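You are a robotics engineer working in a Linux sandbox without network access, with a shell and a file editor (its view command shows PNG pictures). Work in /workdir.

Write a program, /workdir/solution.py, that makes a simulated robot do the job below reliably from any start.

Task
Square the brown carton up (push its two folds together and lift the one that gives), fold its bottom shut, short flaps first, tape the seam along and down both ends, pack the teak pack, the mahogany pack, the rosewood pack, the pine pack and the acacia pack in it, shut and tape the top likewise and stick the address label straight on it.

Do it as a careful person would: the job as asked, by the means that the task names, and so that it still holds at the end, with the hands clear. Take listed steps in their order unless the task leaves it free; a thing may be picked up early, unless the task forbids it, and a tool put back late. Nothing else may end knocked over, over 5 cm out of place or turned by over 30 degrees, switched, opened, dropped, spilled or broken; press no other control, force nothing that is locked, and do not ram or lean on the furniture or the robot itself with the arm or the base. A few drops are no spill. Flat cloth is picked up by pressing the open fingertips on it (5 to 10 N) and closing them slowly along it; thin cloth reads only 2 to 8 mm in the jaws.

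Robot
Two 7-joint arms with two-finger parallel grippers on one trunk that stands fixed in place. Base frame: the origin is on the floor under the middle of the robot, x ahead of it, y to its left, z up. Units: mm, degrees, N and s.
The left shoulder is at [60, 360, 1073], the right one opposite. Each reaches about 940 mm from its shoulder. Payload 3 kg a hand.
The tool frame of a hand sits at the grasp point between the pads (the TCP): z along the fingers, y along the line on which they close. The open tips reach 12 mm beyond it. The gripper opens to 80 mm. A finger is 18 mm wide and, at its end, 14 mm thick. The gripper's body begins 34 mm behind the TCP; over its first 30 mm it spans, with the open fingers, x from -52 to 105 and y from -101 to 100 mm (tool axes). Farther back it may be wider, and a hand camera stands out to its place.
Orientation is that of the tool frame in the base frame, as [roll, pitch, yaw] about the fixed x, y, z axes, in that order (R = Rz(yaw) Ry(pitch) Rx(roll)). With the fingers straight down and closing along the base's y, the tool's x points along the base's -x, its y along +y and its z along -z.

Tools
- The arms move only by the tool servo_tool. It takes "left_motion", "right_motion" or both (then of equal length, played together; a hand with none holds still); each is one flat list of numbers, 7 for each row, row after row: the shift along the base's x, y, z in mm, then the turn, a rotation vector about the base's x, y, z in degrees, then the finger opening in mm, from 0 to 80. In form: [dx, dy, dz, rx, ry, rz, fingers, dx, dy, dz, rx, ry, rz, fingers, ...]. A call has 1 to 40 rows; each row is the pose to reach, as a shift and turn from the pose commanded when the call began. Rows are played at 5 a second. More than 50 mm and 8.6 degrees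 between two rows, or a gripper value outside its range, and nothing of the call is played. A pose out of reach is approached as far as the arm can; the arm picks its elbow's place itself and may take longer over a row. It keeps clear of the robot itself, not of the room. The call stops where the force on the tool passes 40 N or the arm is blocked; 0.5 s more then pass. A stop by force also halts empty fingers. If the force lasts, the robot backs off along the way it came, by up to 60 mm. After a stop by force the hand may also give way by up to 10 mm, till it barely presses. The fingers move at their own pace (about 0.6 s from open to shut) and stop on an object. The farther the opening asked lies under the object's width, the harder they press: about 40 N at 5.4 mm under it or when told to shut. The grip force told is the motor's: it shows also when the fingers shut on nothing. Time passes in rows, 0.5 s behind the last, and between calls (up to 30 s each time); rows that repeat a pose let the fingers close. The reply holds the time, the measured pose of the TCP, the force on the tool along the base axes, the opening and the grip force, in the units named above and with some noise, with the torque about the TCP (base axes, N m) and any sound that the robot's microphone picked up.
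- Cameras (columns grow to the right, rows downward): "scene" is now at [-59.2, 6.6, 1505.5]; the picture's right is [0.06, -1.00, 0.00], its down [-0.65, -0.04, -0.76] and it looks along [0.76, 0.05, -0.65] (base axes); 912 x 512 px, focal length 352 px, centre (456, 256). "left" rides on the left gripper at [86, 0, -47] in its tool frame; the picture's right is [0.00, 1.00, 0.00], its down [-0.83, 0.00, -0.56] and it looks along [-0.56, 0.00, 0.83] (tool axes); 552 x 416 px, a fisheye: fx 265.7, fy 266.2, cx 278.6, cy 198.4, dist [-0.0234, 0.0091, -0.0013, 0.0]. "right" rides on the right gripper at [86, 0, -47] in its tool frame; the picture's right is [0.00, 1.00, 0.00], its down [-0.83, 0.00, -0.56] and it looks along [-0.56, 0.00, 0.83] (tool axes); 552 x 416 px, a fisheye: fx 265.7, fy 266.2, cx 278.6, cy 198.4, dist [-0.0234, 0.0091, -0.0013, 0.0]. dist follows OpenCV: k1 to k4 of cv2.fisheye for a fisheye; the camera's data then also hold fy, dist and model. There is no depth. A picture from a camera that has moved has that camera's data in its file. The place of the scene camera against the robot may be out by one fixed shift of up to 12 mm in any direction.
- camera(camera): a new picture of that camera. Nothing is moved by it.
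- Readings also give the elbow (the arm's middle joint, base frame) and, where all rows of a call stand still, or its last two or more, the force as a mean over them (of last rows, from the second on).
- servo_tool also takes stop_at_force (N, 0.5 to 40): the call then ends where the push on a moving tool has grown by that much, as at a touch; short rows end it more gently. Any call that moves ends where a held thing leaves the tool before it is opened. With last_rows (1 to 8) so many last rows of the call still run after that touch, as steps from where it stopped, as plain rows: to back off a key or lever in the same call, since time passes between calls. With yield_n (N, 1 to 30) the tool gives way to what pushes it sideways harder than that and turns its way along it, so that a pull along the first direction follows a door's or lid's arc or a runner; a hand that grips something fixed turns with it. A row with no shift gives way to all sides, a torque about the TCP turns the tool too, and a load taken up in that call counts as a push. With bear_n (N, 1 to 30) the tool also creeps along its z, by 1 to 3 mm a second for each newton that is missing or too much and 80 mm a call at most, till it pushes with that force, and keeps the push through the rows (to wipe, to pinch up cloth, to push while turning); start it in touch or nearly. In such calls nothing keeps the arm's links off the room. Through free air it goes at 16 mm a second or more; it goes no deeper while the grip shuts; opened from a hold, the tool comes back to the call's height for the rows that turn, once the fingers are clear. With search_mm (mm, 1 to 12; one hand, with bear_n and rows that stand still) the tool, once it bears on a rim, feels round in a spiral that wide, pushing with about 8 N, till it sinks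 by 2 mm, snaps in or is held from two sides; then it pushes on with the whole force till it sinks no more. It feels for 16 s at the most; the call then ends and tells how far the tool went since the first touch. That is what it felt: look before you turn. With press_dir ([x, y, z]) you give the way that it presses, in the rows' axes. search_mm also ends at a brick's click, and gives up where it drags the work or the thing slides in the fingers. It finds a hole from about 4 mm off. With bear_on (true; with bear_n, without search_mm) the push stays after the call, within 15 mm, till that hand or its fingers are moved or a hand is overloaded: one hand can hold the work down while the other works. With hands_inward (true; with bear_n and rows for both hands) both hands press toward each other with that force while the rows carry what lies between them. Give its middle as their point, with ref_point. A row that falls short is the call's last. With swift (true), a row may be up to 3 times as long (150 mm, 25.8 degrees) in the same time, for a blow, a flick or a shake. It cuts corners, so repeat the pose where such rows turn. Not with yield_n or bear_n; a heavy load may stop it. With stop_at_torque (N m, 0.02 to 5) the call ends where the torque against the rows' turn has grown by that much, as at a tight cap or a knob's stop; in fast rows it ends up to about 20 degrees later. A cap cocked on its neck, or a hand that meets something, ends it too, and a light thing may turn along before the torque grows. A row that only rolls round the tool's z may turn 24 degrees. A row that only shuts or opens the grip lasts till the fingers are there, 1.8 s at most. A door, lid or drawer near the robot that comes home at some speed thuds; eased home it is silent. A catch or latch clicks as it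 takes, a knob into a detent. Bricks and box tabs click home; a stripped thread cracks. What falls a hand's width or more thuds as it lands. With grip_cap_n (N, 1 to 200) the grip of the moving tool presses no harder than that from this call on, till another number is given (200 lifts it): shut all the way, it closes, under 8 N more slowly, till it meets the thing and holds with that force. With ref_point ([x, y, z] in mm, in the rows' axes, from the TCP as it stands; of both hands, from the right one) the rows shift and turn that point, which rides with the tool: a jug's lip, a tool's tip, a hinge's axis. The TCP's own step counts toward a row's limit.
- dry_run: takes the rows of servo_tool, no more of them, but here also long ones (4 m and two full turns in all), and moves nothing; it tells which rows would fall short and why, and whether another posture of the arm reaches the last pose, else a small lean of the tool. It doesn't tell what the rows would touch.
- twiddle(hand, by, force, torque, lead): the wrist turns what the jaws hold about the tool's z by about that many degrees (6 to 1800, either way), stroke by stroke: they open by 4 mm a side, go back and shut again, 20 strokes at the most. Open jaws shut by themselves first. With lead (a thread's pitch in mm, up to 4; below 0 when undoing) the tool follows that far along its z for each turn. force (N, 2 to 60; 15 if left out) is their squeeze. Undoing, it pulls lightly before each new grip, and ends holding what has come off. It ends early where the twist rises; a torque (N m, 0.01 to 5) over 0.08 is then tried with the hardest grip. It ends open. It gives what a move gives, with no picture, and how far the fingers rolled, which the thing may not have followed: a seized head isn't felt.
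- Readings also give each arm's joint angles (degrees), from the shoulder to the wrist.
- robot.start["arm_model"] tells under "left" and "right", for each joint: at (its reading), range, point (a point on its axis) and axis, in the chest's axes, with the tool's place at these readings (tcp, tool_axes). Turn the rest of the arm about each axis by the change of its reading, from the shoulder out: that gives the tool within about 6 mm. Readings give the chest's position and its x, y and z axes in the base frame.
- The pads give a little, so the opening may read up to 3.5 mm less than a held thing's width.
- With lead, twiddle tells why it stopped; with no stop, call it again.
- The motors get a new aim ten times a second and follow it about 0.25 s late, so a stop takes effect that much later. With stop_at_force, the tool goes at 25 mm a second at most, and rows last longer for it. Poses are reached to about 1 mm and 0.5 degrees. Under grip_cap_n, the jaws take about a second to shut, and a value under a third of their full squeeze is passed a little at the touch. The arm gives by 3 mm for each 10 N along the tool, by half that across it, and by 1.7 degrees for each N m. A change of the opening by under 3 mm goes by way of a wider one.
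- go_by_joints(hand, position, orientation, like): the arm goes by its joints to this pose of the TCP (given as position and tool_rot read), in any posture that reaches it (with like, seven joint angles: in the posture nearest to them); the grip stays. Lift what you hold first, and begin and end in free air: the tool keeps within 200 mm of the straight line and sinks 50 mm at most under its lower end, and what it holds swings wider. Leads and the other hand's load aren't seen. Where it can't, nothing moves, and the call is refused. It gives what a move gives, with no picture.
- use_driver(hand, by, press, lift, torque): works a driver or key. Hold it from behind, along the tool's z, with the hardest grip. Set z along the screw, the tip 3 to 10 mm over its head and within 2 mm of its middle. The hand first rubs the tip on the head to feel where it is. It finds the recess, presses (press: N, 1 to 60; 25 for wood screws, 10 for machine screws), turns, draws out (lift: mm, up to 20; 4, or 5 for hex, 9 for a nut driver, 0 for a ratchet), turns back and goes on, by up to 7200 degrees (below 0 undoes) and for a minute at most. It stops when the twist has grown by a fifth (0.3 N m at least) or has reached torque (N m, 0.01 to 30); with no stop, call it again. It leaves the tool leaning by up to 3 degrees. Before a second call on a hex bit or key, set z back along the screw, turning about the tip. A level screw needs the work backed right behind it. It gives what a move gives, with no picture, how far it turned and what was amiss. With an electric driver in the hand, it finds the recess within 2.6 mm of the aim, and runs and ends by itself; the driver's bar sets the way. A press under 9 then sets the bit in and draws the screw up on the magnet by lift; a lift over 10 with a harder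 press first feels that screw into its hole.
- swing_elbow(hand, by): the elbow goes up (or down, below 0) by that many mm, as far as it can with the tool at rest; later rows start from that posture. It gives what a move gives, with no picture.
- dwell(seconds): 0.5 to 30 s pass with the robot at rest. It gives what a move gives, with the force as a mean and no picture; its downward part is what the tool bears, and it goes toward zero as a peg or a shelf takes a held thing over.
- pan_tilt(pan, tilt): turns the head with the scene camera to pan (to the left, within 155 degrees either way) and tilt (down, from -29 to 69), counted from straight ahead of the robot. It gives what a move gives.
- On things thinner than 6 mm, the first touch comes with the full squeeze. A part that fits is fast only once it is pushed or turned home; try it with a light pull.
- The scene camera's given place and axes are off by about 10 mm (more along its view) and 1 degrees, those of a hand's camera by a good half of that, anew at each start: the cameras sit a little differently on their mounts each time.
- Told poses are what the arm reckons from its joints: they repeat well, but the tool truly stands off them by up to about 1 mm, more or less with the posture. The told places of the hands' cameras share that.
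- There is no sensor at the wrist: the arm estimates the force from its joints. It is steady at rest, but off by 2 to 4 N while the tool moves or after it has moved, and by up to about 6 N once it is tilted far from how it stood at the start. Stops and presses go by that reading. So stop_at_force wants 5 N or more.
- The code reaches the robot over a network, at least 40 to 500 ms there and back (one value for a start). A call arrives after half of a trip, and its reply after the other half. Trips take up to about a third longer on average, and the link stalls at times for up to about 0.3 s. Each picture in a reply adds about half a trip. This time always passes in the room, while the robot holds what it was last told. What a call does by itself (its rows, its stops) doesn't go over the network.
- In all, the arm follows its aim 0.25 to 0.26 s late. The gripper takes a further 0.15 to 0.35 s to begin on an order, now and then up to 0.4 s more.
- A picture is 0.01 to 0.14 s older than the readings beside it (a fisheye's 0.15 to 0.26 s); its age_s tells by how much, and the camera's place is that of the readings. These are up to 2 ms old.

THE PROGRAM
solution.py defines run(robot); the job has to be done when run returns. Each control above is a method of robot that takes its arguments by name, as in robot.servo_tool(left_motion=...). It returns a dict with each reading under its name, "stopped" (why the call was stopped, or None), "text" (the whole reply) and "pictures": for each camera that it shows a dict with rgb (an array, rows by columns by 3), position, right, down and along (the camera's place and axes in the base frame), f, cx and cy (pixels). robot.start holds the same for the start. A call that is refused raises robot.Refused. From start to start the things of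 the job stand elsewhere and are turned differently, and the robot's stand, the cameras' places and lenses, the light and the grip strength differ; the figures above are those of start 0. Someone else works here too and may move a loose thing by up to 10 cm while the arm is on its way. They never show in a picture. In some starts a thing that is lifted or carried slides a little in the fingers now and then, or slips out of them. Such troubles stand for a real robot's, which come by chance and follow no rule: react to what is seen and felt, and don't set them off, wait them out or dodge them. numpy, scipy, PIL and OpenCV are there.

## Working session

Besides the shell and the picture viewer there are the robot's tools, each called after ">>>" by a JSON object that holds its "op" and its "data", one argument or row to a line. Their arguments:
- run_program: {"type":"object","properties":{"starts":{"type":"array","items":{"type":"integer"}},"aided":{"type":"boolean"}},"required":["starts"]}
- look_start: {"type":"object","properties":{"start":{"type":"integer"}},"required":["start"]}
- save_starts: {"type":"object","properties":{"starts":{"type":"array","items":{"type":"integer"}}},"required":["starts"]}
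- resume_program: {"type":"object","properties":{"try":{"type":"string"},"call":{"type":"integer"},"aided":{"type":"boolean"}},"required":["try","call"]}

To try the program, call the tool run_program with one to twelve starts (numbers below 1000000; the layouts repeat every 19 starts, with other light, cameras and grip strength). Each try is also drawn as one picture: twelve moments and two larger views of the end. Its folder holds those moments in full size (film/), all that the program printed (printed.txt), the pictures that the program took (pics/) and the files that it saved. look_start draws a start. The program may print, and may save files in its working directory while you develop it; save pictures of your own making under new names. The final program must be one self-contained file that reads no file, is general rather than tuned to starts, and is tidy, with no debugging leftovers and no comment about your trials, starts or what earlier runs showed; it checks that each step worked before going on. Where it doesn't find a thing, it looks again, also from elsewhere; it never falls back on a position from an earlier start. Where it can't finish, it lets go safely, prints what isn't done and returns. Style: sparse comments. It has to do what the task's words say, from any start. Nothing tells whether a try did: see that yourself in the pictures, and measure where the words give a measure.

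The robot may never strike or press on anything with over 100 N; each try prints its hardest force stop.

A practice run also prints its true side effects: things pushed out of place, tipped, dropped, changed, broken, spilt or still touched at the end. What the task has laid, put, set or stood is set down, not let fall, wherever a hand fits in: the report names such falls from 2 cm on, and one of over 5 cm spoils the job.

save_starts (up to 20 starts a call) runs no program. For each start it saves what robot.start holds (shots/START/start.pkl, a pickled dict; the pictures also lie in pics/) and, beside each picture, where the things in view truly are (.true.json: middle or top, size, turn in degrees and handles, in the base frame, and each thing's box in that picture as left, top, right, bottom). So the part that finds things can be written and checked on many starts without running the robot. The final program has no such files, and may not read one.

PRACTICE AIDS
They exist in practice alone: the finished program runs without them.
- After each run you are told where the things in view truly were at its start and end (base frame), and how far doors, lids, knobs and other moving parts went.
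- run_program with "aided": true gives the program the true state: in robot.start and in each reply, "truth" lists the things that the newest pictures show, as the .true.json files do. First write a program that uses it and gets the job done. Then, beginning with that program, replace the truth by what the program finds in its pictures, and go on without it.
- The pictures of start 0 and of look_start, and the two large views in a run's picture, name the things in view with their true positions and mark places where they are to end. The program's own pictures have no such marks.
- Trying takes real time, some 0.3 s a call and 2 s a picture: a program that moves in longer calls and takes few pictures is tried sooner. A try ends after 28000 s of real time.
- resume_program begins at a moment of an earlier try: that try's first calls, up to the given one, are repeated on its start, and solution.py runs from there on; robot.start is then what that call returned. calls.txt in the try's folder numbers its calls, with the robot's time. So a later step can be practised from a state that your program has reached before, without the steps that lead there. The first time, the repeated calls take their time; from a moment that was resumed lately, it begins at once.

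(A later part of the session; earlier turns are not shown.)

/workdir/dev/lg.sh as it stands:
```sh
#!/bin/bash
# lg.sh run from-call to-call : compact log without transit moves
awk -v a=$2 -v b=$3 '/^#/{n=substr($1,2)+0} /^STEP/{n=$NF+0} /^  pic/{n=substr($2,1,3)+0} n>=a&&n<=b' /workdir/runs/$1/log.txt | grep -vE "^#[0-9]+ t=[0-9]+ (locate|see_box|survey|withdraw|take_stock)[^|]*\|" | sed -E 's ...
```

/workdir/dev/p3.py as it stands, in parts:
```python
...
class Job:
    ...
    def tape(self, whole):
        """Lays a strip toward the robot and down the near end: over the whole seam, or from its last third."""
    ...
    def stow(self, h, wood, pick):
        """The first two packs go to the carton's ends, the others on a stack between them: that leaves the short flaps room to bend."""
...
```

>>> {"op": "run_program", "data": {
  "starts": [418,419,420,421,422,424,427,428,431,434,435,436],
  "aided": true
}}

```text
start 418: the program ran to its end; ended at 1236 s after 741 calls; force stops 0; side effects: none; picture: runs/067_start418/film.png
truly, at the start (base frame, mm): teak pack middle [670.0, 475.0, 754.0], turned -128.0 degrees; brown carton inside top [681.0, 104.0, 828.0], turned -101.0 degrees; mahogany pack middle [655.0, 333.0, 754.0], turned -122.0 degrees; rosewood pack middle [792.0, 330.0, 754.0], turned -28.0 degrees; pine pack middle [915.0, 256.0, 754.0], turned -137.0 degrees; acacia pack middle [804.0, 466.0, 754.0], turned 158.0 degrees; address label middle [842.0, -448.0, 815.0], turned -98.0 degrees; brown carton back bottom flap middle [600.0, -54.0, 752.0], turned to 0.0 degrees (shut 90.0, open 0.0); brown carton right bottom flap middle [598.0, -89.0, 745.0], turned to -0.0 degrees (shut 90.0, open 0.0); brown carton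 back wall middle [693.0, -72.0, 752.0], turned to 178.0 degrees (shut 90.0, open 0.0); brown carton back top flap middle [785.0, -89.0, 752.0], turned to 0.0 degrees (shut 90.0, open 0.0); red tape gun middle [739.0, -276.0, 769.0], turned -7.0 degrees; brown carton front bottom flap middle [632.0, 113.0, 742.0], turned to 0.0 degrees (shut 90.0, open 0.0); brown carton left bottom flap middle [643.0, 147.0, 749.0], turned to 0.0 degrees (shut 90.0, open 0.0); brown carton left wall middle [731.0, 130.0, 749.0], turned to 2.0 degrees (shut 90.0, open 0.0); brown carton front top flap middle [817.0, 78.0, 742.0], turned to 0.0 degrees (shut 90.0, open 0.0)
truly, at the end (base frame, mm): brown carton middle [681.0, -109.0, 792.0], turned -178.0 degrees; address label middle [671.0, -65.0, 845.0], turned -88.0 degrees
truly, parts that move: brown carton back bottom flap turns from 90 (shut) to 0 (open) degrees: 0 at the start, 0 to 90.3 on the way, 90 at the end; brown carton right bottom flap turns from 90 (shut) to 0 (open) degrees: -0 at the start, -0 to 152 on the way, 89.7 at the end; brown carton back wall turns from 90 (shut) to 0 (open) degrees: 178 at the start, 45.8 to 178 on the way, 90.8 at the end; brown carton back top flap turns from 90 (shut) to 0 (open) degrees: 0 at the start, -1.5 to 90.3 on the way, 90.1 at the end; brown carton front bottom flap turns from 90 (shut) to 0 (open) degrees: 0 at the start, -0.2 to 90.4 on the way, 90 at the end; brown carton left bottom flap turns from 90 (shut) to 0 (open) degrees: 0 at the start, 0 to 154.8 on the way, 89.7 at the end; brown carton left wall turns from 90 (shut) to 0 (open) degrees: 2 at the start, 2 to 134.2 on the way, 89.2 at the end; brown carton front top flap turns from 90 (shut) to 0 (open)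 degrees: 0 at the start, -0.2 to 90.3 on the way, 90.1 at the end
The carton is packed, taped and labelled.

start 419: the program ran to its end; ended at 1464 s after 783 calls; force stops 0; side effects: none; picture: runs/067_start419/film.png
truly, at the start (base frame, mm): brown carton middle [659.0, 211.0, 742.0], turned -75.0 degrees; teak pack middle [600.0, 557.0, 754.0], turned -100.0 degrees; brown carton inside top [616.0, 199.0, 828.0], turned -75.0 degrees; mahogany pack middle [616.0, 440.0, 754.0], turned 13.0 degrees; rosewood pack middle [752.0, 439.0, 754.0], turned -128.0 degrees; pine pack middle [943.0, 470.0, 754.0], turned -6.0 degrees; acacia pack middle [826.0, 591.0, 754.0], turned -131.0 degrees; address label middle [768.0, -362.0, 815.0], turned -61.0 degrees; brown carton left bottom flap middle [563.0, 222.0, 749.0], turned to 0.0 degrees (shut 90.0, open 0.0); brown carton front bottom flap middle [569.0, 187.0, 742.0], turned to 0.0 degrees (shut 90.0, open 0.0); brown carton back bottom flap middle [611.0, 23.0, 752.0], turned to 0.0 degrees (shut 90.0, open 0.0); brown carton left wall middle [650.0, 245.0, 749.0], turned to 2.0 degrees (shut 90.0, open 0.0); brown carton right bottom flap middle [624.0, -10.0, 745.0], turned to -0.0 degrees (shut 90.0, open 0.0); brown carton left top flap middle [737.0, 267.0, 749.0], turned to 0.0 degrees (shut 90.0, open 0.0); brown carton back wall middle [702.0, 46.0, 752.0], turned to 178.0 degrees (shut 90.0, open 0.0); brown carton front top flap middle [750.0, 234.0, 742.0], turned to 0.0 degrees (shut 90.0, open 0.0)
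truly, at the end (base frame, mm): brown carton middle [683.0, -27.0, 792.0], turned -176.0 degrees; address label middle [653.0, 14.0, 845.0], turned 95.0 degrees
truly, parts that move: brown carton left bottom flap turns from 90 (shut) to 0 (open) degrees: 0 at the start, 0 to 153 on the way, 89.7 at the end; brown carton front bottom flap turns from 90 (shut) to 0 (open) degrees: 0 at the start, -0.3 to 90.4 on the way, 90 at the end; brown carton back bottom flap turns from 90 (shut) to 0 (open) degrees: 0 at the start, 0 to 90.4 on the way, 90 at the end; brown carton left wall turns from 90 (shut) to 0 (open) degrees: 2 at the start, 2 to 134.1 on the way, 89.7 at the end; brown carton right bottom flap turns from 90 (shut) to 0 (open) degrees: -0 at the start, -0 to 153.3 on the way, 89.7 at the end; brown carton left top flap turns from 90 (shut) to 0 (open) degrees: 0 at the start, -0.2 to 142 on the way, 89.9 at the end; brown carton back wall turns from 90 (shut) to 0 (open) degrees: 178 at the start, 45.9 to 178 on the way, 90.3 at the end; brown carton front top flap turns from 90 (shut) to 0 (open) degrees: 0 at the start, -0.4 to 90.3 on the way, 90.1 at the end
t=773 #415 pack: the rosewood pack isn't between the fingers
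The carton is packed, taped and labelled.

start 420: the program ran to its end; ended at 1230 s after 754 calls; force stops 0; side effects: none; picture: runs/067_start420/film.png
truly, at the start (base frame, mm): brown carton middle [722.0, 126.0, 742.0], turned -96.0 degrees; teak pack middle [594.0, 321.0, 754.0], turned 5.0 degrees; brown carton inside top [678.0, 131.0, 828.0], turned -96.0 degrees; mahogany pack middle [711.0, 325.0, 754.0], turned 96.0 degrees; rosewood pack middle [800.0, 383.0, 754.0], turned 102.0 degrees; pine pack middle [903.0, 399.0, 754.0], turned -100.0 degrees; acacia pack middle [626.0, 454.0, 754.0], turned 85.0 degrees; address label middle [669.0, -447.0, 815.0], turned -70.0 degrees; brown carton back bottom flap middle [611.0, -32.0, 752.0], turned to 0.0 degrees (shut 90.0, open 0.0); brown carton right bottom flap middle [611.0, -68.0, 745.0], turned to -0.0 degrees (shut 90.0, open 0.0); brown carton back wall middle [704.0, -42.0, 752.0], turned to 178.0 degrees (shut 90.0, open 0.0); brown carton front bottom flap middle [629.0, 137.0, 742.0], turned to 0.0 degrees (shut 90.0, open 0.0); brown carton back top flap middle [797.0, -53.0, 752.0], turned to 0.0 degrees (shut 90.0, open 0.0); brown carton left bottom flap middle [637.0, 171.0, 749.0], turned to 0.0 degrees (shut 90.0, open 0.0); brown carton left wall middle [726.0, 161.0, 749.0], turned to 2.0 degrees (shut 90.0, open 0.0); brown carton front top flap middle [816.0, 116.0, 742.0], turned to 0.0 degrees (shut 90.0, open 0.0)
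truly, at the end (base frame, mm): brown carton middle [664.0, 103.0, 792.0], turned 8.0 degrees; mahogany pack middle [775.0, 8.0, 761.0], turned 98.0 degrees; acacia pack middle [678.0, -10.0, 813.0], turned 98.0 degrees; address label middle [669.0, -447.0, 815.0], turned -70.0 degrees; label feeder middle [693.0, -438.0, 777.0], turned -70.0 degrees
truly, parts that move: brown carton back bottom flap turns from 90 (shut) to 0 (open) degrees: 0 at the start, 0 to 90.4 on the way, 90 at the end; brown carton right bottom flap turns from 90 (shut) to 0 (open) degrees: -0 at the start, -0 to 151.6 on the way, 89.7 at the end; brown carton back wall turns from 90 (shut) to 0 (open) degrees: 178 at the start, 45.7 to 178 on the way, 90.3 at the end; brown carton front bottom flap turns from 90 (shut) to 0 (open) degrees: 0 at the start, -0.4 to 90.4 on the way, 90 at the end; brown carton back top flap turns from 90 (shut) to 0 (open) degrees: 0 at the start, -2.1 to 90.3 on the way, 52.1 at the end; brown carton left bottom flap turns from 90 (shut) to 0 (open) degrees: 0 at the start, 0 to 154.7 on the way, 89.7 at the end; brown carton left wall turns from 90 (shut) to 0 (open) degrees: 2 at the start, 2 to 134.3 on the way, 89.7 at the end; brown carton front top flap turns from 90 (shut) to 0 (open) degrees: 0 at the start, -0.4 to 90.3 on the way, 52.2 at the end
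t=1015 #598 tape: stopped in row 19 (right hand): the held thing left the tool; the comm
t=1144 #691 tape: a pose is out of reach
t=1190 #725 tape: a pose is out of reach
t=1220 #747 tape: a pose is out of reach
Stopped: a pose is out of reach. Not done: tape the top's seam and one end; turn the carton round; tape the top's other end; stick the label on; put the tape gun back

start 421: the program ran to its end; ended at 1546 s after 793 calls; force stops 1, the hardest at 40 N; side effects: none; picture: runs/067_start421/film.png
truly, at the start (base frame, mm): brown carton middle [722.0, 107.0, 742.0], turned -94.0 degrees; teak pack middle [639.0, 352.0, 754.0], turned -6.0 degrees; brown carton inside top [678.0, 110.0, 828.0], turned -94.0 degrees; mahogany pack middle [659.0, 476.0, 754.0], turned -8.0 degrees; rosewood pack middle [923.0, 191.0, 754.0], turned -125.0 degrees; pine pack middle [894.0, 432.0, 754.0], turned 85.0 degrees; acacia pack middle [755.0, 384.0, 754.0], turned 93.0 degrees; address label middle [638.0, -445.0, 815.0], turned -101.0 degrees; brown carton back bottom flap middle [616.0, -55.0, 752.0], turned to 0.0 degrees (shut 90.0, open 0.0); brown carton right bottom flap middle [617.0, -91.0, 745.0], turned to -0.0 degrees (shut 90.0, open 0.0); brown carton front bottom flap middle [629.0, 114.0, 742.0], turned to 0.0 degrees (shut 90.0, open 0.0); brown carton back wall middle [710.0, -62.0, 752.0], turned to 178.0 degrees (shut 90.0, open 0.0); face veneer middle [607.0, 904.0, 759.0], turned -91.0 degrees
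truly, at the end (base frame, mm): brown carton middle [688.0, -107.0, 792.0], turned -177.0 degrees; address label middle [680.0, -63.0, 845.0], turned -87.0 degrees; label feeder middle [663.0, -450.0, 777.0], turned -101.0 degrees
truly, parts that move: brown carton back bottom flap turns from 90 (shut) to 0 (open) degrees: 0 at the start, 0 to 90.4 on the way, 90 at the end; brown carton right bottom flap turns from 90 (shut) to 0 (open) degrees: -0 at the start, -0 to 153.7 on the way, 89.7 at the end; brown carton front bottom flap turns from 90 (shut) to 0 (open) degrees: 0 at the start, -0.1 to 90.4 on the way, 90 at the end; brown carton back wall turns from 90 (shut) to 0 (open) degrees: 178 at the start, 45.9 to 178 on the way, 90.5 at the end; brown carton left bottom flap turns from 90 (shut) to 0 (open) degrees: 0 at the start, 0 to 153.4 on the way, 89.7 at the end; brown carton left wall turns from 90 (shut) to 0 (open) degrees: 2 at the start, 2 to 134.1 on the way, 89.5 at the end; brown carton back top flap turns from 90 (shut) to 0 (open) degrees: 0 at the start, -2.2 to 90.3 on the way, 90.1 at the end; brown carton right wall turns from 90 (shut) to 0 (open) degrees: 2 at the start, 2 to 91.8 on the way, 89.5 at the end
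t=311 #144 tape: stopped in row 5 (right hand): the force on the tool passed its limit 
The carton is packed, taped and labelled.

start 422: the program ran to its end; ended at 1393 s after 745 calls; force stops 0; side effects: none; picture: runs/067_start422/film.png
truly, at the start (base frame, mm): brown carton middle [719.0, 23.0, 742.0], turned -106.0 degrees; teak pack middle [635.0, 435.0, 754.0], turned -131.0 degrees; brown carton inside top [676.0, 36.0, 828.0], turned -106.0 degrees; mahogany pack middle [619.0, 256.0, 754.0], turned 59.0 degrees; rosewood pack middle [776.0, 222.0, 754.0], turned 5.0 degrees; pine pack middle [868.0, 345.0, 754.0], turned 70.0 degrees; acacia pack middle [741.0, 386.0, 754.0], turned 91.0 degrees; address label middle [762.0, -547.0, 815.0], turned -122.0 degrees; brown carton back bottom flap middle [581.0, -113.0, 752.0], turned to 0.0 degrees (shut 90.0, open 0.0); brown carton right bottom flap middle [575.0, -148.0, 745.0], turned to -0.0 degrees (shut 90.0, open 0.0); brown carton back wall middle [671.0, -140.0, 752.0], turned to 178.0 degrees (shut 90.0, open 0.0); brown carton back top flap middle [761.0, -166.0, 752.0], turned to 0.0 degrees (shut 90.0, open 0.0); brown carton front bottom flap middle [629.0, 50.0, 742.0], turned to 0.0 degrees (shut 90.0, open 0.0); brown carton left bottom flap middle [643.0, 82.0, 749.0], turned to 0.0 degrees (shut 90.0, open 0.0); brown carton left wall middle [729.0, 57.0, 749.0], turned to 2.0 degrees (shut 90.0, open 0.0); brown carton front top flap middle [809.0, -3.0, 742.0], turned to 0.0 degrees (shut 90.0, open 0.0)
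truly, at the end (base frame, mm): brown carton middle [686.0, -106.0, 792.0], turned -176.0 degrees; address label middle [677.0, -68.0, 845.0], turned -86.0 degrees
truly, parts that move: brown carton back bottom flap turns from 90 (shut) to 0 (open) degrees: 0 at the start, 0 to 90.4 on the way, 90 at the end; brown carton right bottom flap turns from 90 (shut) to 0 (open) degrees: -0 at the start, -0 to 155.8 on the way, 89.7 at the end; brown carton back wall turns from 90 (shut) to 0 (open) degrees: 178 at the start, 45.8 to 178 on the way, 90.5 at the end; brown carton back top flap turns from 90 (shut) to 0 (open) degrees: 0 at the start, -1.5 to 90.3 on the way, 90.2 at the end; brown carton front bottom flap turns from 90 (shut) to 0 (open) degrees: 0 at the start, -0.4 to 90.4 on the way, 90 at the end; brown carton left bottom flap turns from 90 (shut) to 0 (open) degrees: 0 at the start, 0 to 152.1 on the way, 89.7 at the end; brown carton left wall turns from 90 (shut) to 0 (open) degrees: 2 at the start, 2 to 134.2 on the way, 89.5 at the end; brown carton front top flap turns from 90 (shut) to 0 (open) degrees: 0 at the start, -0.3 to 90.3 on the way, 90.1 at the end
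The carton is packed, taped and labelled.

start 424: the program ran to its end; ended at 1958 s after 989 calls; force stops 0; side effects: none; picture: runs/067_start424/film.png
truly, at the start (base frame, mm): brown carton middle [730.0, 15.0, 742.0], turned -90.0 degrees; teak pack middle [581.0, 299.0, 754.0], turned 86.0 degrees; brown carton inside top [685.0, 15.0, 828.0], turned -90.0 degrees; mahogany pack middle [701.0, 301.0, 754.0], turned -25.0 degrees; rosewood pack middle [857.0, 191.0, 754.0], turned 138.0 degrees; pine pack middle [723.0, 445.0, 754.0], turned -167.0 degrees; acacia pack middle [824.0, 328.0, 754.0], turned 15.0 degrees; address label middle [725.0, -515.0, 815.0], turned -90.0 degrees; brown carton back bottom flap middle [636.0, -155.0, 752.0], turned to 0.0 degrees (shut 90.0, open 0.0); brown carton front bottom flap middle [636.0, 15.0, 742.0], turned to 0.0 degrees (shut 90.0, open 0.0); brown carton left bottom flap middle [640.0, 50.0, 749.0], turned to 0.0 degrees (shut 90.0, open 0.0); brown carton back wall middle [730.0, -155.0, 752.0], turned to 178.0 degrees (shut 90.0, open 0.0); brown carton left wall middle [730.0, 50.0, 749.0], turned to 2.0 degrees (shut 90.0, open 0.0); brown carton back top flap middle [824.0, -155.0, 752.0], turned to 0.0 degrees (shut 90.0, open 0.0); brown carton front top flap middle [824.0, 15.0, 742.0], turned to 0.0 degrees (shut 90.0, open 0.0); brown carton left top flap middle [820.0, 50.0, 749.0], turned to 0.0 degrees (shut 90.0, open 0.0)
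truly, at the end (base frame, mm): brown carton middle [680.0, -108.0, 792.0], turned -176.0 degrees; address label middle [683.0, -63.0, 845.0], turned 95.0 degrees
truly, parts that move: brown carton back bottom flap turns from 90 (shut) to 0 (open) degrees: 0 at the start, 0 to 90.4 on the way, 90 at the end; brown carton front bottom flap turns from 90 (shut) to 0 (open) degrees: 0 at the start, 0 to 90.4 on the way, 90 at the end; brown carton left bottom flap turns from 90 (shut) to 0 (open) degrees: 0 at the start, 0 to 153.5 on the way, 89.7 at the end; brown carton back wall turns from 90 (shut) to 0 (open) degrees: 178 at the start, 46 to 178 on the way, 90.7 at the end; brown carton left wall turns from 90 (shut) to 0 (open) degrees: 2 at the start, 2 to 134 on the way, 89.3 at the end; brown carton back top flap turns from 90 (shut) to 0 (open) degrees: 0 at the start, -1.5 to 90.3 on the way, 90.1 at the end; brown carton front top flap turns from 90 (shut) to 0 (open) degrees: 0 at the start, -0.6 to 90.3 on the way, 90.1 at the end; brown carton left top flap turns from 90 (shut) to 0 (open) degrees: 0 at the start, -0.2 to 142 on the way, 89.9 at the end
t=734 #356 pack: the teak pack isn't between the fingers
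t=981 #494 pack: stopped in row 2 (left hand): the held thing left the tool; the comman
t=1365 #697 tape: stopped in row 6 (right hand): the held thing left the tool; the comma
t=1598 #815 tape: stopped in row 19 (right hand): the held thing left the tool; the comm
The carton is packed, taped and labelled.

start 427: the program ran to its end; ended at 683 s after 417 calls; force stops 0; side effects: none; picture: runs/067_start427/film.png
truly, at the start (base frame, mm): brown carton middle [670.0, 78.0, 742.0], turned -75.0 degrees; teak pack middle [672.0, 445.0, 754.0], turned 30.0 degrees; brown carton inside top [627.0, 66.0, 828.0], turned -75.0 degrees; mahogany pack middle [612.0, 311.0, 754.0], turned -68.0 degrees; rosewood pack middle [846.0, 200.0, 754.0], turned -99.0 degrees; pine pack middle [939.0, 395.0, 754.0], turned 67.0 degrees; acacia pack middle [776.0, 380.0, 754.0], turned 73.0 degrees; address label middle [703.0, -440.0, 815.0], turned -76.0 degrees; brown carton back bottom flap middle [623.0, -111.0, 752.0], turned to 0.0 degrees (shut 90.0, open 0.0); brown carton back wall middle [714.0, -86.0, 752.0], turned to 178.0 degrees (shut 90.0, open 0.0); brown carton front bottom flap middle [580.0, 54.0, 742.0], turned to 0.0 degrees (shut 90.0, open 0.0); brown carton left bottom flap middle [574.0, 89.0, 749.0], turned to 0.0 degrees (shut 90.0, open 0.0); red tape gun middle [755.0, -256.0, 769.0], turned -2.0 degrees; brown carton back top flap middle [805.0, -62.0, 752.0], turned to 0.0 degrees (shut 90.0, open 0.0); brown carton left wall middle [661.0, 112.0, 749.0], turned to 2.0 degrees (shut 90.0, open 0.0)
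truly, at the end (base frame, mm): brown carton middle [589.0, -12.0, 792.0], turned 90.0 degrees; teak pack middle [680.0, 151.0, 754.0], turned 9.0 degrees; brown carton inside top [676.0, -11.0, 748.0], turned 90.0 degrees; mahogany pack middle [612.0, 311.0, 754.0], turned -68.0 degrees; rosewood pack middle [846.0, 200.0, 754.0], turned -99.0 degrees; pine pack middle [939.0, 395.0, 754.0], turned 67.0 degrees; acacia pack middle [776.0, 380.0, 754.0], turned 73.0 degrees; address label middle [703.0, -440.0, 815.0], turned -76.0 degrees; label feeder middle [729.0, -434.0, 777.0], turned -76.0 degrees
truly, parts that move: brown carton back bottom flap turns from 90 (shut) to 0 (open) degrees: 0 at the start, 0 to 90.4 on the way, 90.2 at the end; brown carton back wall turns from 90 (shut) to 0 (open) degrees: 178 at the start, 45 to 178 on the way, 90.3 at the end; brown carton front bottom flap turns from 90 (shut) to 0 (open) degrees: 0 at the start, 0 to 90.4 on the way, 90.2 at the end; brown carton left bottom flap turns from 90 (shut) to 0 (open) degrees: 0 at the start, 0 to 152.4 on the way, 89.9 at the end; brown carton back top flap turns from 90 (shut) to 0 (open) degrees: 0 at the start, -0.2 to 0.7 on the way, 0.6 at the end; brown carton left wall turns from 90 (shut) to 0 (open) degrees: 2 at the start, 2 to 135 on the way, 89.7 at the end; brown carton left top flap turns from 90 (shut) to 0 (open) degrees: 0 at the start, 0 to 0 on the way, -0 at the end; brown carton front top flap turns from 90 (shut) to 0 (open) degrees: 0 at the start, -0.1 to 1.9 on the way, 1.3 at the end
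t=612 #358 pack: stopped in row 11 (left hand): the held thing left the tool; the comma
t=636 #379 pack: the teak pack is out of reach
t=657 #396 pack: the teak pack is out of reach
t=676 #413 pack: the teak pack is out of reach
Stopped: the teak pack is out of reach. Not done: pack the teak pack; pack the mahogany pack; pack the rosewood pack; pack the pine pack; pack the acacia pack; bring the carton to the middle; fold the top's short flaps; turn the carton; fold the top's long flaps; tape the top's seam and one end; turn the carton round; tape the top's other end; stick the label on; put the tape gun back

start 428: the program ran to its end; ended at 1476 s after 837 calls; force stops 0; side effects: none; picture: runs/067_start428/film.png
truly, at the start (base frame, mm): brown carton middle [659.0, 54.0, 742.0], turned -85.0 degrees; teak pack middle [621.0, 258.0, 754.0], turned 57.0 degrees; brown carton inside top [615.0, 50.0, 828.0], turned -85.0 degrees; mahogany pack middle [859.0, 233.0, 754.0], turned 117.0 degrees; rosewood pack middle [889.0, 369.0, 754.0], turned 131.0 degrees; pine pack middle [882.0, -46.0, 754.0], turned 58.0 degrees; acacia pack middle [605.0, 427.0, 754.0], turned 75.0 degrees; address label middle [688.0, -508.0, 815.0], turned -82.0 degrees; brown carton back bottom flap middle [580.0, -123.0, 752.0], turned to 0.0 degrees (shut 90.0, open 0.0); brown carton back wall middle [673.0, -115.0, 752.0], turned to 178.0 degrees (shut 90.0, open 0.0); brown carton front bottom flap middle [566.0, 46.0, 742.0], turned to 0.0 degrees (shut 90.0, open 0.0); brown carton left bottom flap middle [567.0, 82.0, 749.0], turned to 0.0 degrees (shut 90.0, open 0.0); brown carton left wall middle [656.0, 89.0, 749.0], turned to 2.0 degrees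 (shut 90.0, open 0.0); brown carton back top flap middle [767.0, -108.0, 752.0], turned to 0.0 degrees (shut 90.0, open 0.0); brown carton front top flap middle [753.0, 62.0, 742.0], turned to 0.0 degrees (shut 90.0, open 0.0); brown carton left top flap middle [746.0, 96.0, 749.0], turned to 0.0 degrees (shut 90.0, open 0.0)
truly, at the end (base frame, mm): brown carton middle [679.0, -107.0, 792.0], turned -176.0 degrees; address label middle [679.0, -63.0, 845.0], turned 94.0 degrees; label feeder middle [714.0, -504.0, 777.0], turned -82.0 degrees
truly, parts that move: brown carton back bottom flap turns from 90 (shut) to 0 (open) degrees: 0 at the start, 0 to 90.4 on the way, 90 at the end; brown carton back wall turns from 90 (shut) to 0 (open) degrees: 178 at the start, 45.9 to 178 on the way, 90.7 at the end; brown carton front bottom flap turns from 90 (shut) to 0 (open) degrees: 0 at the start, -0.1 to 90.4 on the way, 90 at the end; brown carton left bottom flap turns from 90 (shut) to 0 (open) degrees: 0 at the start, 0 to 156.1 on the way, 89.7 at the end; brown carton left wall turns from 90 (shut) to 0 (open) degrees: 2 at the start, 2 to 134.1 on the way, 89.3 at the end; brown carton back top flap turns from 90 (shut) to 0 (open) degrees: 0 at the start, -1.5 to 90.3 on the way, 90.1 at the end; brown carton front top flap turns from 90 (shut) to 0 (open) degrees: 0 at the start, -0.4 to 90.3 on the way, 90.1 at the end; brown carton left top flap turns from 90 (shut) to 0 (open) degrees: 0 at the start, -0.2 to 142 on the way, 89.9 at the end
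The carton is packed, taped and labelled.

start 431: the program ran to its end; ended at 1461 s after 822 calls; force stops 0; side effects: none; picture: runs/067_start431/film.png
truly, at the start (base frame, mm): teak pack middle [592.0, 481.0, 754.0], turned 45.0 degrees; brown carton inside top [685.0, 215.0, 828.0], turned -90.0 degrees; mahogany pack middle [929.0, 425.0, 754.0], turned -86.0 degrees; rosewood pack middle [718.0, 420.0, 754.0], turned 122.0 degrees; pine pack middle [942.0, 312.0, 754.0], turned -87.0 degrees; acacia pack middle [678.0, 602.0, 754.0], turned -125.0 degrees; address label middle [725.0, -315.0, 815.0], turned -90.0 degrees; brown carton back bottom flap middle [636.0, 45.0, 752.0], turned to 0.0 degrees (shut 90.0, open 0.0); brown carton right bottom flap middle [640.0, 10.0, 745.0], turned to -0.0 degrees (shut 90.0, open 0.0); brown carton back wall middle [730.0, 45.0, 752.0], turned to 178.0 degrees (shut 90.0, open 0.0); brown carton front bottom flap middle [636.0, 215.0, 742.0], turned to 0.0 degrees (shut 90.0, open 0.0); brown carton back top flap middle [824.0, 45.0, 752.0], turned to 0.0 degrees (shut 90.0, open 0.0); red tape gun middle [744.0, -163.0, 769.0], turned 5.0 degrees; brown carton left bottom flap middle [640.0, 250.0, 749.0], turned to 0.0 degrees (shut 90.0, open 0.0); brown carton left wall middle [730.0, 250.0, 749.0], turned to 2.0 degrees (shut 90.0, open 0.0); brown carton front top flap middle [824.0, 215.0, 742.0], turned to 0.0 degrees (shut 90.0, open 0.0)
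truly, at the end (base frame, mm): brown carton middle [688.0, -15.0, 792.0], turned -176.0 degrees; address label middle [639.0, 24.0, 845.0], turned -85.0 degrees
truly, parts that move: brown carton back bottom flap turns from 90 (shut) to 0 (open) degrees: 0 at the start, 0 to 90.3 on the way, 90 at the end; brown carton right bottom flap turns from 90 (shut) to 0 (open) degrees: -0 at the start, -0 to 152.8 on the way, 89.7 at the end; brown carton back wall turns from 90 (shut) to 0 (open) degrees: 178 at the start, 45.8 to 178 on the way, 90.8 at the end; brown carton front bottom flap turns from 90 (shut) to 0 (open) degrees: 0 at the start, 0 to 90.4 on the way, 90 at the end; brown carton back top flap turns from 90 (shut) to 0 (open) degrees: 0 at the start, -1.6 to 90.3 on the way, 90.1 at the end; brown carton left bottom flap turns from 90 (shut) to 0 (open) degrees: 0 at the start, 0 to 153.7 on the way, 89.7 at the end; brown carton left wall turns from 90 (shut) to 0 (open) degrees: 2 at the start, 2 to 134.2 on the way, 89.2 at the end; brown carton front top flap turns from 90 (shut) to 0 (open) degrees: 0 at the start, -1.5 to 90.3 on the way, 90.1 at the end
The carton is packed, taped and labelled.

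start 434: the program ran to its end; ended at 1431 s after 841 calls; force stops 0; side effects: none; picture: runs/067_start434/film.png
truly, at the start (base frame, mm): brown carton middle [678.0, 31.0, 742.0], turned -99.0 degrees; teak pack middle [574.0, 236.0, 754.0], turned 117.0 degrees; brown carton inside top [634.0, 38.0, 828.0], turned -99.0 degrees; mahogany pack middle [697.0, 392.0, 754.0], turned 100.0 degrees; rosewood pack middle [833.0, 373.0, 754.0], turned -97.0 degrees; pine pack middle [895.0, 67.0, 754.0], turned 66.0 degrees; acacia pack middle [685.0, 233.0, 754.0], turned -108.0 degrees; address label middle [848.0, -537.0, 815.0], turned -100.0 degrees; brown carton back bottom flap middle [559.0, -122.0, 752.0], turned to 0.0 degrees (shut 90.0, open 0.0); brown carton back wall middle [651.0, -137.0, 752.0], turned to 178.0 degrees (shut 90.0, open 0.0); brown carton left bottom flap middle [595.0, 80.0, 749.0], turned to 0.0 degrees (shut 90.0, open 0.0); brown carton back top flap middle [744.0, -151.0, 752.0], turned to 0.0 degrees (shut 90.0, open 0.0); brown carton front bottom flap middle [585.0, 46.0, 742.0], turned to 0.0 degrees (shut 90.0, open 0.0); brown carton left wall middle [684.0, 66.0, 749.0], turned to 2.0 degrees (shut 90.0, open 0.0); red tape gun middle [746.0, -345.0, 769.0], turned -10.0 degrees
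truly, at the end (base frame, mm): brown carton middle [692.0, -105.0, 792.0], turned -176.0 degrees; address label middle [683.0, -63.0, 845.0], turned -86.0 degrees
truly, parts that move: brown carton back bottom flap turns from 90 (shut) to 0 (open) degrees: 0 at the start, 0 to 90.4 on the way, 90 at the end; brown carton back wall turns from 90 (shut) to 0 (open) degrees: 178 at the start, 45.8 to 178 on the way, 90.7 at the end; brown carton left bottom flap turns from 90 (shut) to 0 (open) degrees: 0 at the start, 0 to 153 on the way, 89.7 at the end; brown carton back top flap turns from 90 (shut) to 0 (open) degrees: 0 at the start, -1.6 to 90.3 on the way, 90.1 at the end; brown carton front bottom flap turns from 90 (shut) to 0 (open) degrees: 0 at the start, 0 to 90.3 on the way, 90 at the end; brown carton left wall turns from 90 (shut) to 0 (open) degrees: 2 at the start, 2 to 134.2 on the way, 89.3 at the end; brown carton left top flap turns from 90 (shut) to 0 (open) degrees: 0 at the start, -0.2 to 142 on the way, 89.9 at the end; brown carton right wall turns from 90 (shut) to 0 (open) degrees: 2 at the start, 2 to 134.2 on the way, 89.3 at the end
t=916 #547 pack: stopped in row 8 (left hand): the held thing left the tool; the comman
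The carton is packed, taped and labelled.

start 435: the program ran to its end; ended at 1414 s after 790 calls; force stops 1, the hardest at 49 N; side effects: none; picture: runs/067_start435/film.png
truly, at the start (base frame, mm): brown carton middle [730.0, 15.0, 742.0], turned -90.0 degrees; teak pack middle [595.0, 256.0, 754.0], turned 167.0 degrees; brown carton inside top [685.0, 15.0, 828.0], turned -90.0 degrees; mahogany pack middle [921.0, 215.0, 754.0], turned -13.0 degrees; rosewood pack middle [780.0, 193.0, 754.0], turned -85.0 degrees; pine pack middle [834.0, 353.0, 754.0], turned 69.0 degrees; acacia pack middle [650.0, 412.0, 754.0], turned -142.0 degrees; address label middle [725.0, -515.0, 815.0], turned -90.0 degrees; brown carton back bottom flap middle [636.0, -155.0, 752.0], turned to 0.0 degrees (shut 90.0, open 0.0); brown carton front bottom flap middle [636.0, 15.0, 742.0], turned to 0.0 degrees (shut 90.0, open 0.0); brown carton right bottom flap middle [640.0, -190.0, 745.0], turned to -0.0 degrees (shut 90.0, open 0.0); brown carton left bottom flap middle [640.0, 50.0, 749.0], turned to 0.0 degrees (shut 90.0, open 0.0); brown carton back wall middle [730.0, -155.0, 752.0], turned to 178.0 degrees (shut 90.0, open 0.0); brown carton left wall middle [730.0, 50.0, 749.0], turned to 2.0 degrees (shut 90.0, open 0.0); brown carton back top flap middle [824.0, -155.0, 752.0], turned to 0.0 degrees (shut 90.0, open 0.0)
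truly, at the end (base frame, mm): brown carton middle [679.0, -107.0, 792.0], turned -176.0 degrees; address label middle [681.0, -67.0, 845.0], turned 94.0 degrees
truly, parts that move: brown carton back bottom flap turns from 90 (shut) to 0 (open) degrees: 0 at the start, 0 to 90.4 on the way, 90 at the end; brown carton front bottom flap turns from 90 (shut) to 0 (open) degrees: 0 at the start, -0.1 to 90.4 on the way, 90 at the end; brown carton right bottom flap turns from 90 (shut) to 0 (open) degrees: -0 at the start, -0 to 154.3 on the way, 89.7 at the end; brown carton left bottom flap turns from 90 (shut) to 0 (open) degrees: 0 at the start, 0 to 152 on the way, 89.7 at the end; brown carton back wall turns from 90 (shut) to 0 (open) degrees: 178 at the start, 45.3 to 178 on the way, 89.9 at the end; brown carton left wall turns from 90 (shut) to 0 (open) degrees: 2 at the start, 2 to 134.7 on the way, 90.1 at the end; brown carton back top flap turns from 90 (shut) to 0 (open) degrees: 0 at the start, -1.5 to 90.3 on the way, 90.2 at the end; brown carton right wall turns from 90 (shut) to 0 (open) degrees: 2 at the start, 2 to 92.9 on the way, 90.1 at the end
t=1129 #630 tape: stopped in row 5 (right hand): the force on the tool passed its limit 
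The carton is packed, taped and labelled.

start 436: the program ran to its end; ended at 1577 s after 841 calls; force stops 0; side effects: none; picture: runs/067_start436/film.png
truly, at the start (base frame, mm): teak pack middle [602.0, 391.0, 754.0], turned -112.0 degrees; brown carton inside top [664.0, 132.0, 828.0], turned -103.0 degrees; mahogany pack middle [682.0, 352.0, 754.0], turned -94.0 degrees; rosewood pack middle [773.0, 336.0, 754.0], turned -80.0 degrees; pine pack middle [910.0, 178.0, 754.0], turned 85.0 degrees; acacia pack middle [877.0, 351.0, 754.0], turned 13.0 degrees; address label middle [640.0, -434.0, 815.0], turned -99.0 degrees; brown carton back bottom flap middle [576.0, -22.0, 752.0], turned to 0.0 degrees (shut 90.0, open 0.0); brown carton right bottom flap middle [572.0, -57.0, 745.0], turned to -0.0 degrees (shut 90.0, open 0.0); brown carton back wall middle [668.0, -44.0, 752.0], turned to 178.0 degrees (shut 90.0, open 0.0); brown carton left bottom flap middle [628.0, 176.0, 749.0], turned to 0.0 degrees (shut 90.0, open 0.0); brown carton front bottom flap middle [616.0, 143.0, 742.0], turned to 0.0 degrees (shut 90.0, open 0.0); brown carton back top flap middle [759.0, -66.0, 752.0], turned to 0.0 degrees (shut 90.0, open 0.0); brown carton left wall middle [715.0, 156.0, 749.0], turned to 2.0 degrees (shut 90.0, open 0.0)
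truly, at the end (base frame, mm): brown carton middle [691.0, -106.0, 792.0], turned -176.0 degrees; address label middle [680.0, -62.0, 845.0], turned -86.0 degrees; label feeder middle [665.0, -438.0, 777.0], turned -99.0 degrees
truly, parts that move: brown carton back bottom flap turns from 90 (shut) to 0 (open) degrees: 0 at the start, 0 to 90.4 on the way, 90 at the end; brown carton right bottom flap turns from 90 (shut) to 0 (open) degrees: -0 at the start, -0 to 155.1 on the way, 89.7 at the end; brown carton back wall turns from 90 (shut) to 0 (open) degrees: 178 at the start, 45.6 to 178 on the way, 90.6 at the end; brown carton left bottom flap turns from 90 (shut) to 0 (open) degrees: 0 at the start, 0 to 153.9 on the way, 89.7 at the end; brown carton front bottom flap turns from 90 (shut) to 0 (open) degrees: 0 at the start, -0.3 to 90.4 on the way, 90 at the end; brown carton back top flap turns from 90 (shut) to 0 (open) degrees: 0 at the start, -1.6 to 90.3 on the way, 90.1 at the end; brown carton left wall turns from 90 (shut) to 0 (open) degrees: 2 at the start, 2 to 134.4 on the way, 89.4 at the end; brown carton right wall turns from 90 (shut) to 0 (open) degrees: 2 at the start, 2 to 134.4 on the way, 89.4 at the end
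t=1424 #758 tape: stopped in row 8 (right hand): the held thing left the tool; the comma
The carton is packed, taped and labelled.
```

```bash
cd /workdir/dev
./lg.sh 067_start420 594 754 170 | grep -vE "^ pic" | head -90
```

```text
#595 t=1006 tape:1062 | l [584 1 929] g[-0.2 0.2 0.7] F[1 -1 0] 80.0/0
#596 t=1008 tape:1063 | l [584 0 870] g[0 -0.8 3.9] F[1 1 8] 79.4/0
#597 t=1010 tape:1064 | l [584 -0 860] g[0.2 -1.5 7.2] F[-1 1 15] 78.4/0
 !! stopped in row 19 (right hand): the held thing left the tool; the commanded pose is now the measured one ['stopped in row 19 (right hand): the held thing left the too
#598 t=1015 tape:1065 | r [767 18 1087] g[0 0 0] F[-1 -2 -1] 0.0/20 heard: thud
TROUBLE Trouble('stopped in row 19 (right hand): the held thing left the tool; the commanded pose is now the measured one')
STEP tape (True,) call 605
#608 t=1031 see_carton:663 | l [590 180 1085] g[0.3 0.2 -0.4] F[0 1 1] 80.0/0 | r [590 -162 1086] g[-0.1 -1.1 0.6] F[-1 -1 -2] 80.0/0
 find box/3 x2 score 0.73 fit 0.76 [678.4 9.6] 5.1 err [0.4 -1.4] 0.1
 find tape gun x1 NONE (first shape: score 0.18 fit 0.00) [842.5 -183.6] -170
 find tape gun x1 NONE (first shape: score 0.25 fit 0.41) [848.5 -159.6] -105
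 find tape gun x1 NONE (first shape: score 0.24 fit 0.40) [844 -163.9] -140
 find tape gun/flipped x1 score 0.62 fit 0.56 [855 -179.9] -125.3 err [6 -8.9] 1.7
 find tape gun x1 NONE (first shape: score 0.26 fit 0.26) [844 -169.9] -145
 find tape gun/flipped x1 score 0.73 fit 0.66 [852.3 -176.9] -124.8 err [3.3 -5.9] 2.2
 find tape gun x1 NONE (first shape: score 0.27 fit 0.19) [846.3 -164.9] -145
 find tape gun/flipped x1 score 0.87 fit 0.52 [854.4 -174.5] -124.7 err [5.4 -3.5] 2.3
#629 t=1057 slide_gun:952 | r [820 -142 950] g[-0 -0.2 -0.3] F[-2 -1 -1] 80.0/0
#630 t=1059 slide_gun:952 | r [826 -198 951] g[-0 0.2 0.7] F[0 -2 -1] 35.8/0
#632 t=1061 slide_gun:952 | r [826 -198 872] g[0.3 0.1 0.4] F[-3 -2 -2] 35.8/0
#633 t=1062 slide_gun:953 | r [826 -198 819] g[0.3 0.2 0.3] F[-3 -0 -3] 35.8/0
#634 t=1064 bear:1009 | r [826 -199 812] g[0.9 -0.5 5.6] F[-4 -0 7] 36.0/1
#635 t=1066 bear:1009 | r [826 -199 812] g[0.2 -0.5 4 ] F[-4 -0 5] 36.0/1
#636 t=1069 slide_gun:955 | r [783 -261 811] g[0.9 1.2 3.1] F[-0 1 4] 36.1/1
#637 t=1070 slide_gun:956 | r [782 -262 870] g[0.6 -0.3 -0.8] F[-1 -1 -2] 35.8/0
 find tape gun x1 NONE (first shape: score 0.27 fit 0.19) [810.6 -219.8] -145
 find tape gun/flipped x1 score 0.85 fit 0.50 [820.4 -228.5] -124.1 err [6.4 -3.5] 1.9
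#644 t=1078 slide_gun:952 | r [786 -208 949] g[0.1 -0.2 -0.9] F[-2 -2 -1] 79.8/0
#645 t=1080 slide_gun:952 | r [794 -252 950] g[0.9 0 0.1] F[-2 -1 -1] 36.2/0
#647 t=1082 slide_gun:952 | r [793 -252 871] g[0.4 0.1 0.5] F[-3 -1 1] 36.2/0
#648 t=1084 slide_gun:953 | r [793 -253 819] g[0.8 -0.3 0.7] F[-2 0 -2] 36.2/0
#649 t=1086 bear:1009 | r [793 -254 811] g[0.7 -1 5.2] F[-4 -3 8] 36.6/1
#650 t=1087 slide_gun:955 | r [783 -252 810] g[1.3 0.1 4.2] F[-0 -2 6] 36.4/0
#651 t=1088 slide_gun:956 | r [782 -252 870] g[0.1 -0.6 -0.1] F[-4 -2 -2] 36.2/0
 find tape gun x1 NONE (first shape: score 0.27 fit 0.18) [806.4 -218.7] -145
 find tape gun/flipped x1 score 0.87 fit 0.55 [816 -226.6] -124.4 err [7 -3.6] 1.6
#657 t=1095 slide_gun:952 | r [785 -198 950] g[0.3 -0.6 -0.5] F[-1 -2 -1] 79.9/0
#658 t=1097 slide_gun:952 | r [788 -250 950] g[0.4 0.1 -0.1] F[-2 -1 -2] 35.6/0
#660 t=1099 slide_gun:952 | r [788 -251 870] g[0.1 -0.1 -0.7] F[-2 -2 -0] 35.6/0
#661 t=1100 slide_gun:953 | r [788 -251 818] g[0.3 -0.4 0 ] F[-3 -2 1] 35.6/0
#662 t=1102 bear:1009 | r [789 -252 811] g[0.8 -1.2 5.3] F[-5 -3 7] 35.9/1
#663 t=1107 slide_gun:955 | r [681 -242 809] g[2.5 -0.3 3.4] F[1 -1 6] 35.8/1
#664 t=1108 slide_gun:956 | r [678 -243 870] g[-0.4 -1 -0.2] F[-2 -1 -2] 35.6/0
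 find tape gun x1 NONE (first shape: score 0.27 fit 0.19) [730.3 -200.2] -125
 find tape gun/flipped x1 score 0.91 fit 0.60 [742.3 -207.4] -105.4 err [6.3 -4.4] 1.6
 find tape gun x1 NONE (first shape: score 0.27 fit 0.10) [736.3 -165.4] 55
 find tape gun/flipped x1 score 0.91 fit 0.52 [740.7 -208.5] -105.7 err [4.7 -5.5] 1.3
#675 t=1119 slide_gun:952 | r [716 -179 949] g[-0.1 0.1 -0.6] F[-1 -1 -4] 79.6/0
#676 t=1122 slide_gun:952 | r [722 -240 950] g[-0.2 0.4 0 ] F[-2 -2 -0] 36.0/0
#678 t=1124 slide_gun:952 | r [722 -241 871] g[-0.2 -1 0.8] F[-3 0 -1] 36.0/0
#679 t=1125 slide_gun:953 | r [722 -240 819] g[0.3 0.3 0.2] F[-2 -1 0] 36.0/0
#680 t=1127 bear:1009 | r [723 -241 811] g[0.8 -0.8 5 ] F[-4 -3 8] 36.4/2
#681 t=1131 slide_gun:955 | r [800 -318 810] g[0.8 0.6 4.3] F[-1 2 7] 36.0/0
#682 t=1132 slide_gun:956 | r [798 -319 870] g[-0.5 -0.4 -0.6] F[-2 -0 -2] 36.0/0
 find tape gun x1 NONE (first shape: score 0.27 fit 0.10) [823.6 -236.2] 50
 find tape gun/flipped x1 score 0.91 fit 0.50 [817.4 -283.8] -104.9 err [2.4 -7.8] 2.1
#689 t=1140 right_gun:967 | r [795 -256 949] g[-0.1 -0.8 -0.7] F[-1 -0 -1] 80.0/0
 !! a pose is out of reach ['right hand out of reach, approached as far as the arm can: row 11 (row 11: the arm is stretched; short by 4.0 mm and 3.0 degrees)']
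#691 t=1144 right_gun:967 | r [844 -188 950] g[0 0 0] F[-1 -2 -1] 50.0/0
TROUBLE OutOfReach('a pose is out of reach')
 !! a pose is out of reach ['right hand out of reach, approached as far as the arm can: row 2 (row 2: the arm is stretched; short by 21.0 mm and 0.0 degrees)']
 !! a pose is out of reach ['right hand out of reach, approached as far as the arm can: row 1 (row 1: the arm is stretched; short by 20.0 mm and 0.0 degrees)']
STEP tape (True,) call 697
#700 t=1158 see_carton:663 | l [589 181 1087] g[-0.8 1.2 1.1] F[2 0 -0] 80.0/0 | r [588 -162 1086] g[-1.5 -0.8 0.6] F[0 -2 -2] 80.0/0
 find box/3 x2 score 0.77 fit 0.81 [676.2 15.6] 7.7 err [1.2 -1.4] -0.3
 find tape gun x1 NONE (first shape: score 0.27 fit 0.12) [814.4 -235.8] 55
 find tape gun/flipped x1 score 0.90 fit 0.52 [817.5 -283.9] -104.8 err [2.5 -7.9] 2.2
#710 t=1170 slide_gun:952 | r [794 -253 949] g[-0.9 -0.6 -0.6] F[-3 1 -3] 80.0/0
#711 t=1172 slide_gun:952 | r [798 -316 950] g[-1.5 0.1 -0.2] F[-3 -1 -2] 35.6/0
#713 t=1174 slide_gun:952 | r [798 -316 870] g[-1 -0.2 -0.6] F[-1 -1 -0] 35.6/0
#714 t=1175 slide_gun:953 | r [798 -316 818] g[-0.9 -0.4 -0.1] F[-4 -0 -1] 35.6/0
#715 t=1177 bear:1009 | r [799 -317 810] g[-0.5 -0.9 4.2] F[-2 -2 6] 35.7/1
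#716 t=1178 slide_gun:955 | r [791 -309 810] g[-0.3 -1.2 4.2] F[-0 -1 7] 35.6/0
#717 t=1180 slide_gun:956 | r [790 -308 871] g[-1.3 -0 0.4] F[-0 -0 -3] 35.6/0
 find tape gun x1 NONE (first shape: score 0.27 fit 0.14) [809.7 -228.2] 55
 find tape gun/flipped x1 score 0.92 fit 0.52 [811.9 -274.5] -104.5 err [1.9 -8.5] 2.5
#723 t=1186 right_gun:967 | r [785 -245 949] g[-1.5 -0.2 -1 ] F[-1 -1 -3] 79.5/0
 !! a pose is out of reach ['right hand out of reach, approached as far as the arm can: row 12 (row 12: the arm is stretched; short by 4.0 mm and 3.0 degrees)']
#725 t=1190 right_gun:967 | r [840 -171 950] g[0 0 0] F[-3 -2 0] 49.5/0
TROUBLE OutOfReach('a pose is out of reach')
 !! a pose is out of reach ['right hand out of reach, approached as far as the arm can: row 1 (row 1: the arm is stretched; short by 9.0 mm and 0.0 degrees)']
 !! a pose is out of reach ['right hand out of reach, approached as far as the arm can: row 1 (row 1: the arm is stretched; short by 23.0 mm and 0.0 degrees)']
STEP tape (True,) call 732
#735 t=1205 see_carton:663 | l [587 186 1086] g[-1 -0.4 0.6] F[1 1 0] 80.0/0 | r [586 -156 1087] g[-1.3 -0.9 0.9] F[-2 1 -1] 79.5/0
 find box/3 x2 score 0.77 fit 0.82 [676.1 15.9] 7.8 err [1.1 -1.1] -0.2
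 find tape gun x1 NONE (first shape: score 0.27 fit 0.12) [811.9 -223.5] 55
 find tape gun/flipped x1 score 0.89 fit 0.53 [812.9 -273.9] -105.1 err [2.9 -7.9] 1.9
#745 t=1216 right_gun:967 | r [788 -243 950] g[-0.9 -0.1 -0.3] F[-2 -2 -3] 79.5/0
 !! a pose is out of reach ['right hand out of reach, approached as far as the arm can: row 12 (row 12: the arm is stretched; short by 7.0 mm and 5.0 degrees)']
#747 t=1220 right_gun:967 | r [840 -173 950] g[0 0 0] F[-2 -1 -0] 49.5/0
```

```bash
cd /workdir/dev && ./lg.sh 067_start421 136 147 190; echo; ./lg.sh 067_start435 622 633 190; grep -n "" ../solution.py | sed -n '1010,1040p' | cut -c1-150 | grep -E "^10(1[5-9]|2|3)" | head -0
```

```text
 pic 137r locate:650 back B 47.7; back T 1.1; front B 47.9; in [676.0, -20.0, 921.0] -177.0; left B 91.6; right B 91.7
 find tape gun/lying x1 score 0.89 fit 0.96 [766.5 -266 ] 6.7 err [-0.5 0 ] -0.3
#138 t=302 slide_gun:952 | r [729 -271 950] g[0.3 -0.6 -0.1] F[0 1 2] 80.0/0
#139 t=303 slide_gun:952 | r [801 -253 950] g[0.3 -0.3 0.2] F[1 2 1] 36.4/0
#141 t=306 slide_gun:952 | r [801 -253 867] g[0.4 -0.8 0.2] F[-0 1 1] 36.4/0
#142 t=307 slide_gun:953 | r [801 -253 815] g[0.4 -0.7 0.4] F[2 1 2] 36.4/0
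#143 t=310 bear:1009 | r [802 -253 806] g[0.8 -0.4 4.1] F[-2 1 7] 36.4/0
 !! stopped in row 5 (right hand): the force on the tool passed its limit at 40 N (the readings are from after the stop); the commanded pose is now the measured one ['stopped in row 5 (right
#144 t=311 slide_gun:955 | r [813 -244 806] g[0 0 0] F[-0 0 0] 36.4/0
TROUBLE Trouble('stopped in row 5 (right hand): the force on the tool passed its limit at 40 N (the readings are from after the stop); the commanded pose is now the measured one')

#622 t=1109 bear:1009 | r [365 -45 866] g[-3.5 -0.6 -1.8] F[-7 0 -4] 22.1/25
#623 t=1112 lay_strip:1032 | r [365 -45 828] g[-3 -0.3 -1.5] F[-7 -0 -4] 22.1/25 heard: rip, rip, snap, rip
#624 t=1114 lay_strip:1034 | r [431 -40 933] g[-0.3 -0.6 -0.9] F[-2 -0 -4] 21.8/25
#625 t=1116 lay_strip:1037 | r [449 -38 944] g[-1 -0.3 -0.8] F[-1 2 -6] 22.1/25 heard: snap
#626 t=1118 lay_strip:1040 | r [450 -38 1074] g[-0.9 0 -0.7] F[2 2 -4] 22.1/25
#627 t=1124 tape:1073 | r [650 -270 1082] g[-0.3 0.7 -0.8] F[1 -0 -4] 21.8/25
#628 t=1125 tape:1074 | l [683 39 974] g[-0 -0 0.1] F[0 -1 0] 60.1/0
#629 t=1128 tape:1075 | r [706 -340 795] g[0.5 -0.3 0.6] F[1 1 1] 21.6/25
 !! stopped in row 5 (right hand): the force on the tool passed its limit at 49 N (the readings are from after the stop); the commanded pose is now the measured one ['stopped in row 5 (right
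#630 t=1129 tape:1076 | r [708 -340 794] g[0 0 0] F[1 1 3] 21.8/25
TROUBLE Trouble('stopped in row 5 (right hand): the force on the tool passed its limit at 49 N (the readings are from after the stop); the commanded pose is now the measured one')
 !! stopped in row 1 (right hand): the force on the tool changed by as much as was asked; the commanded pose now lies on the row's line, as far along as the tool got ["stopped in row 1 (righ
```

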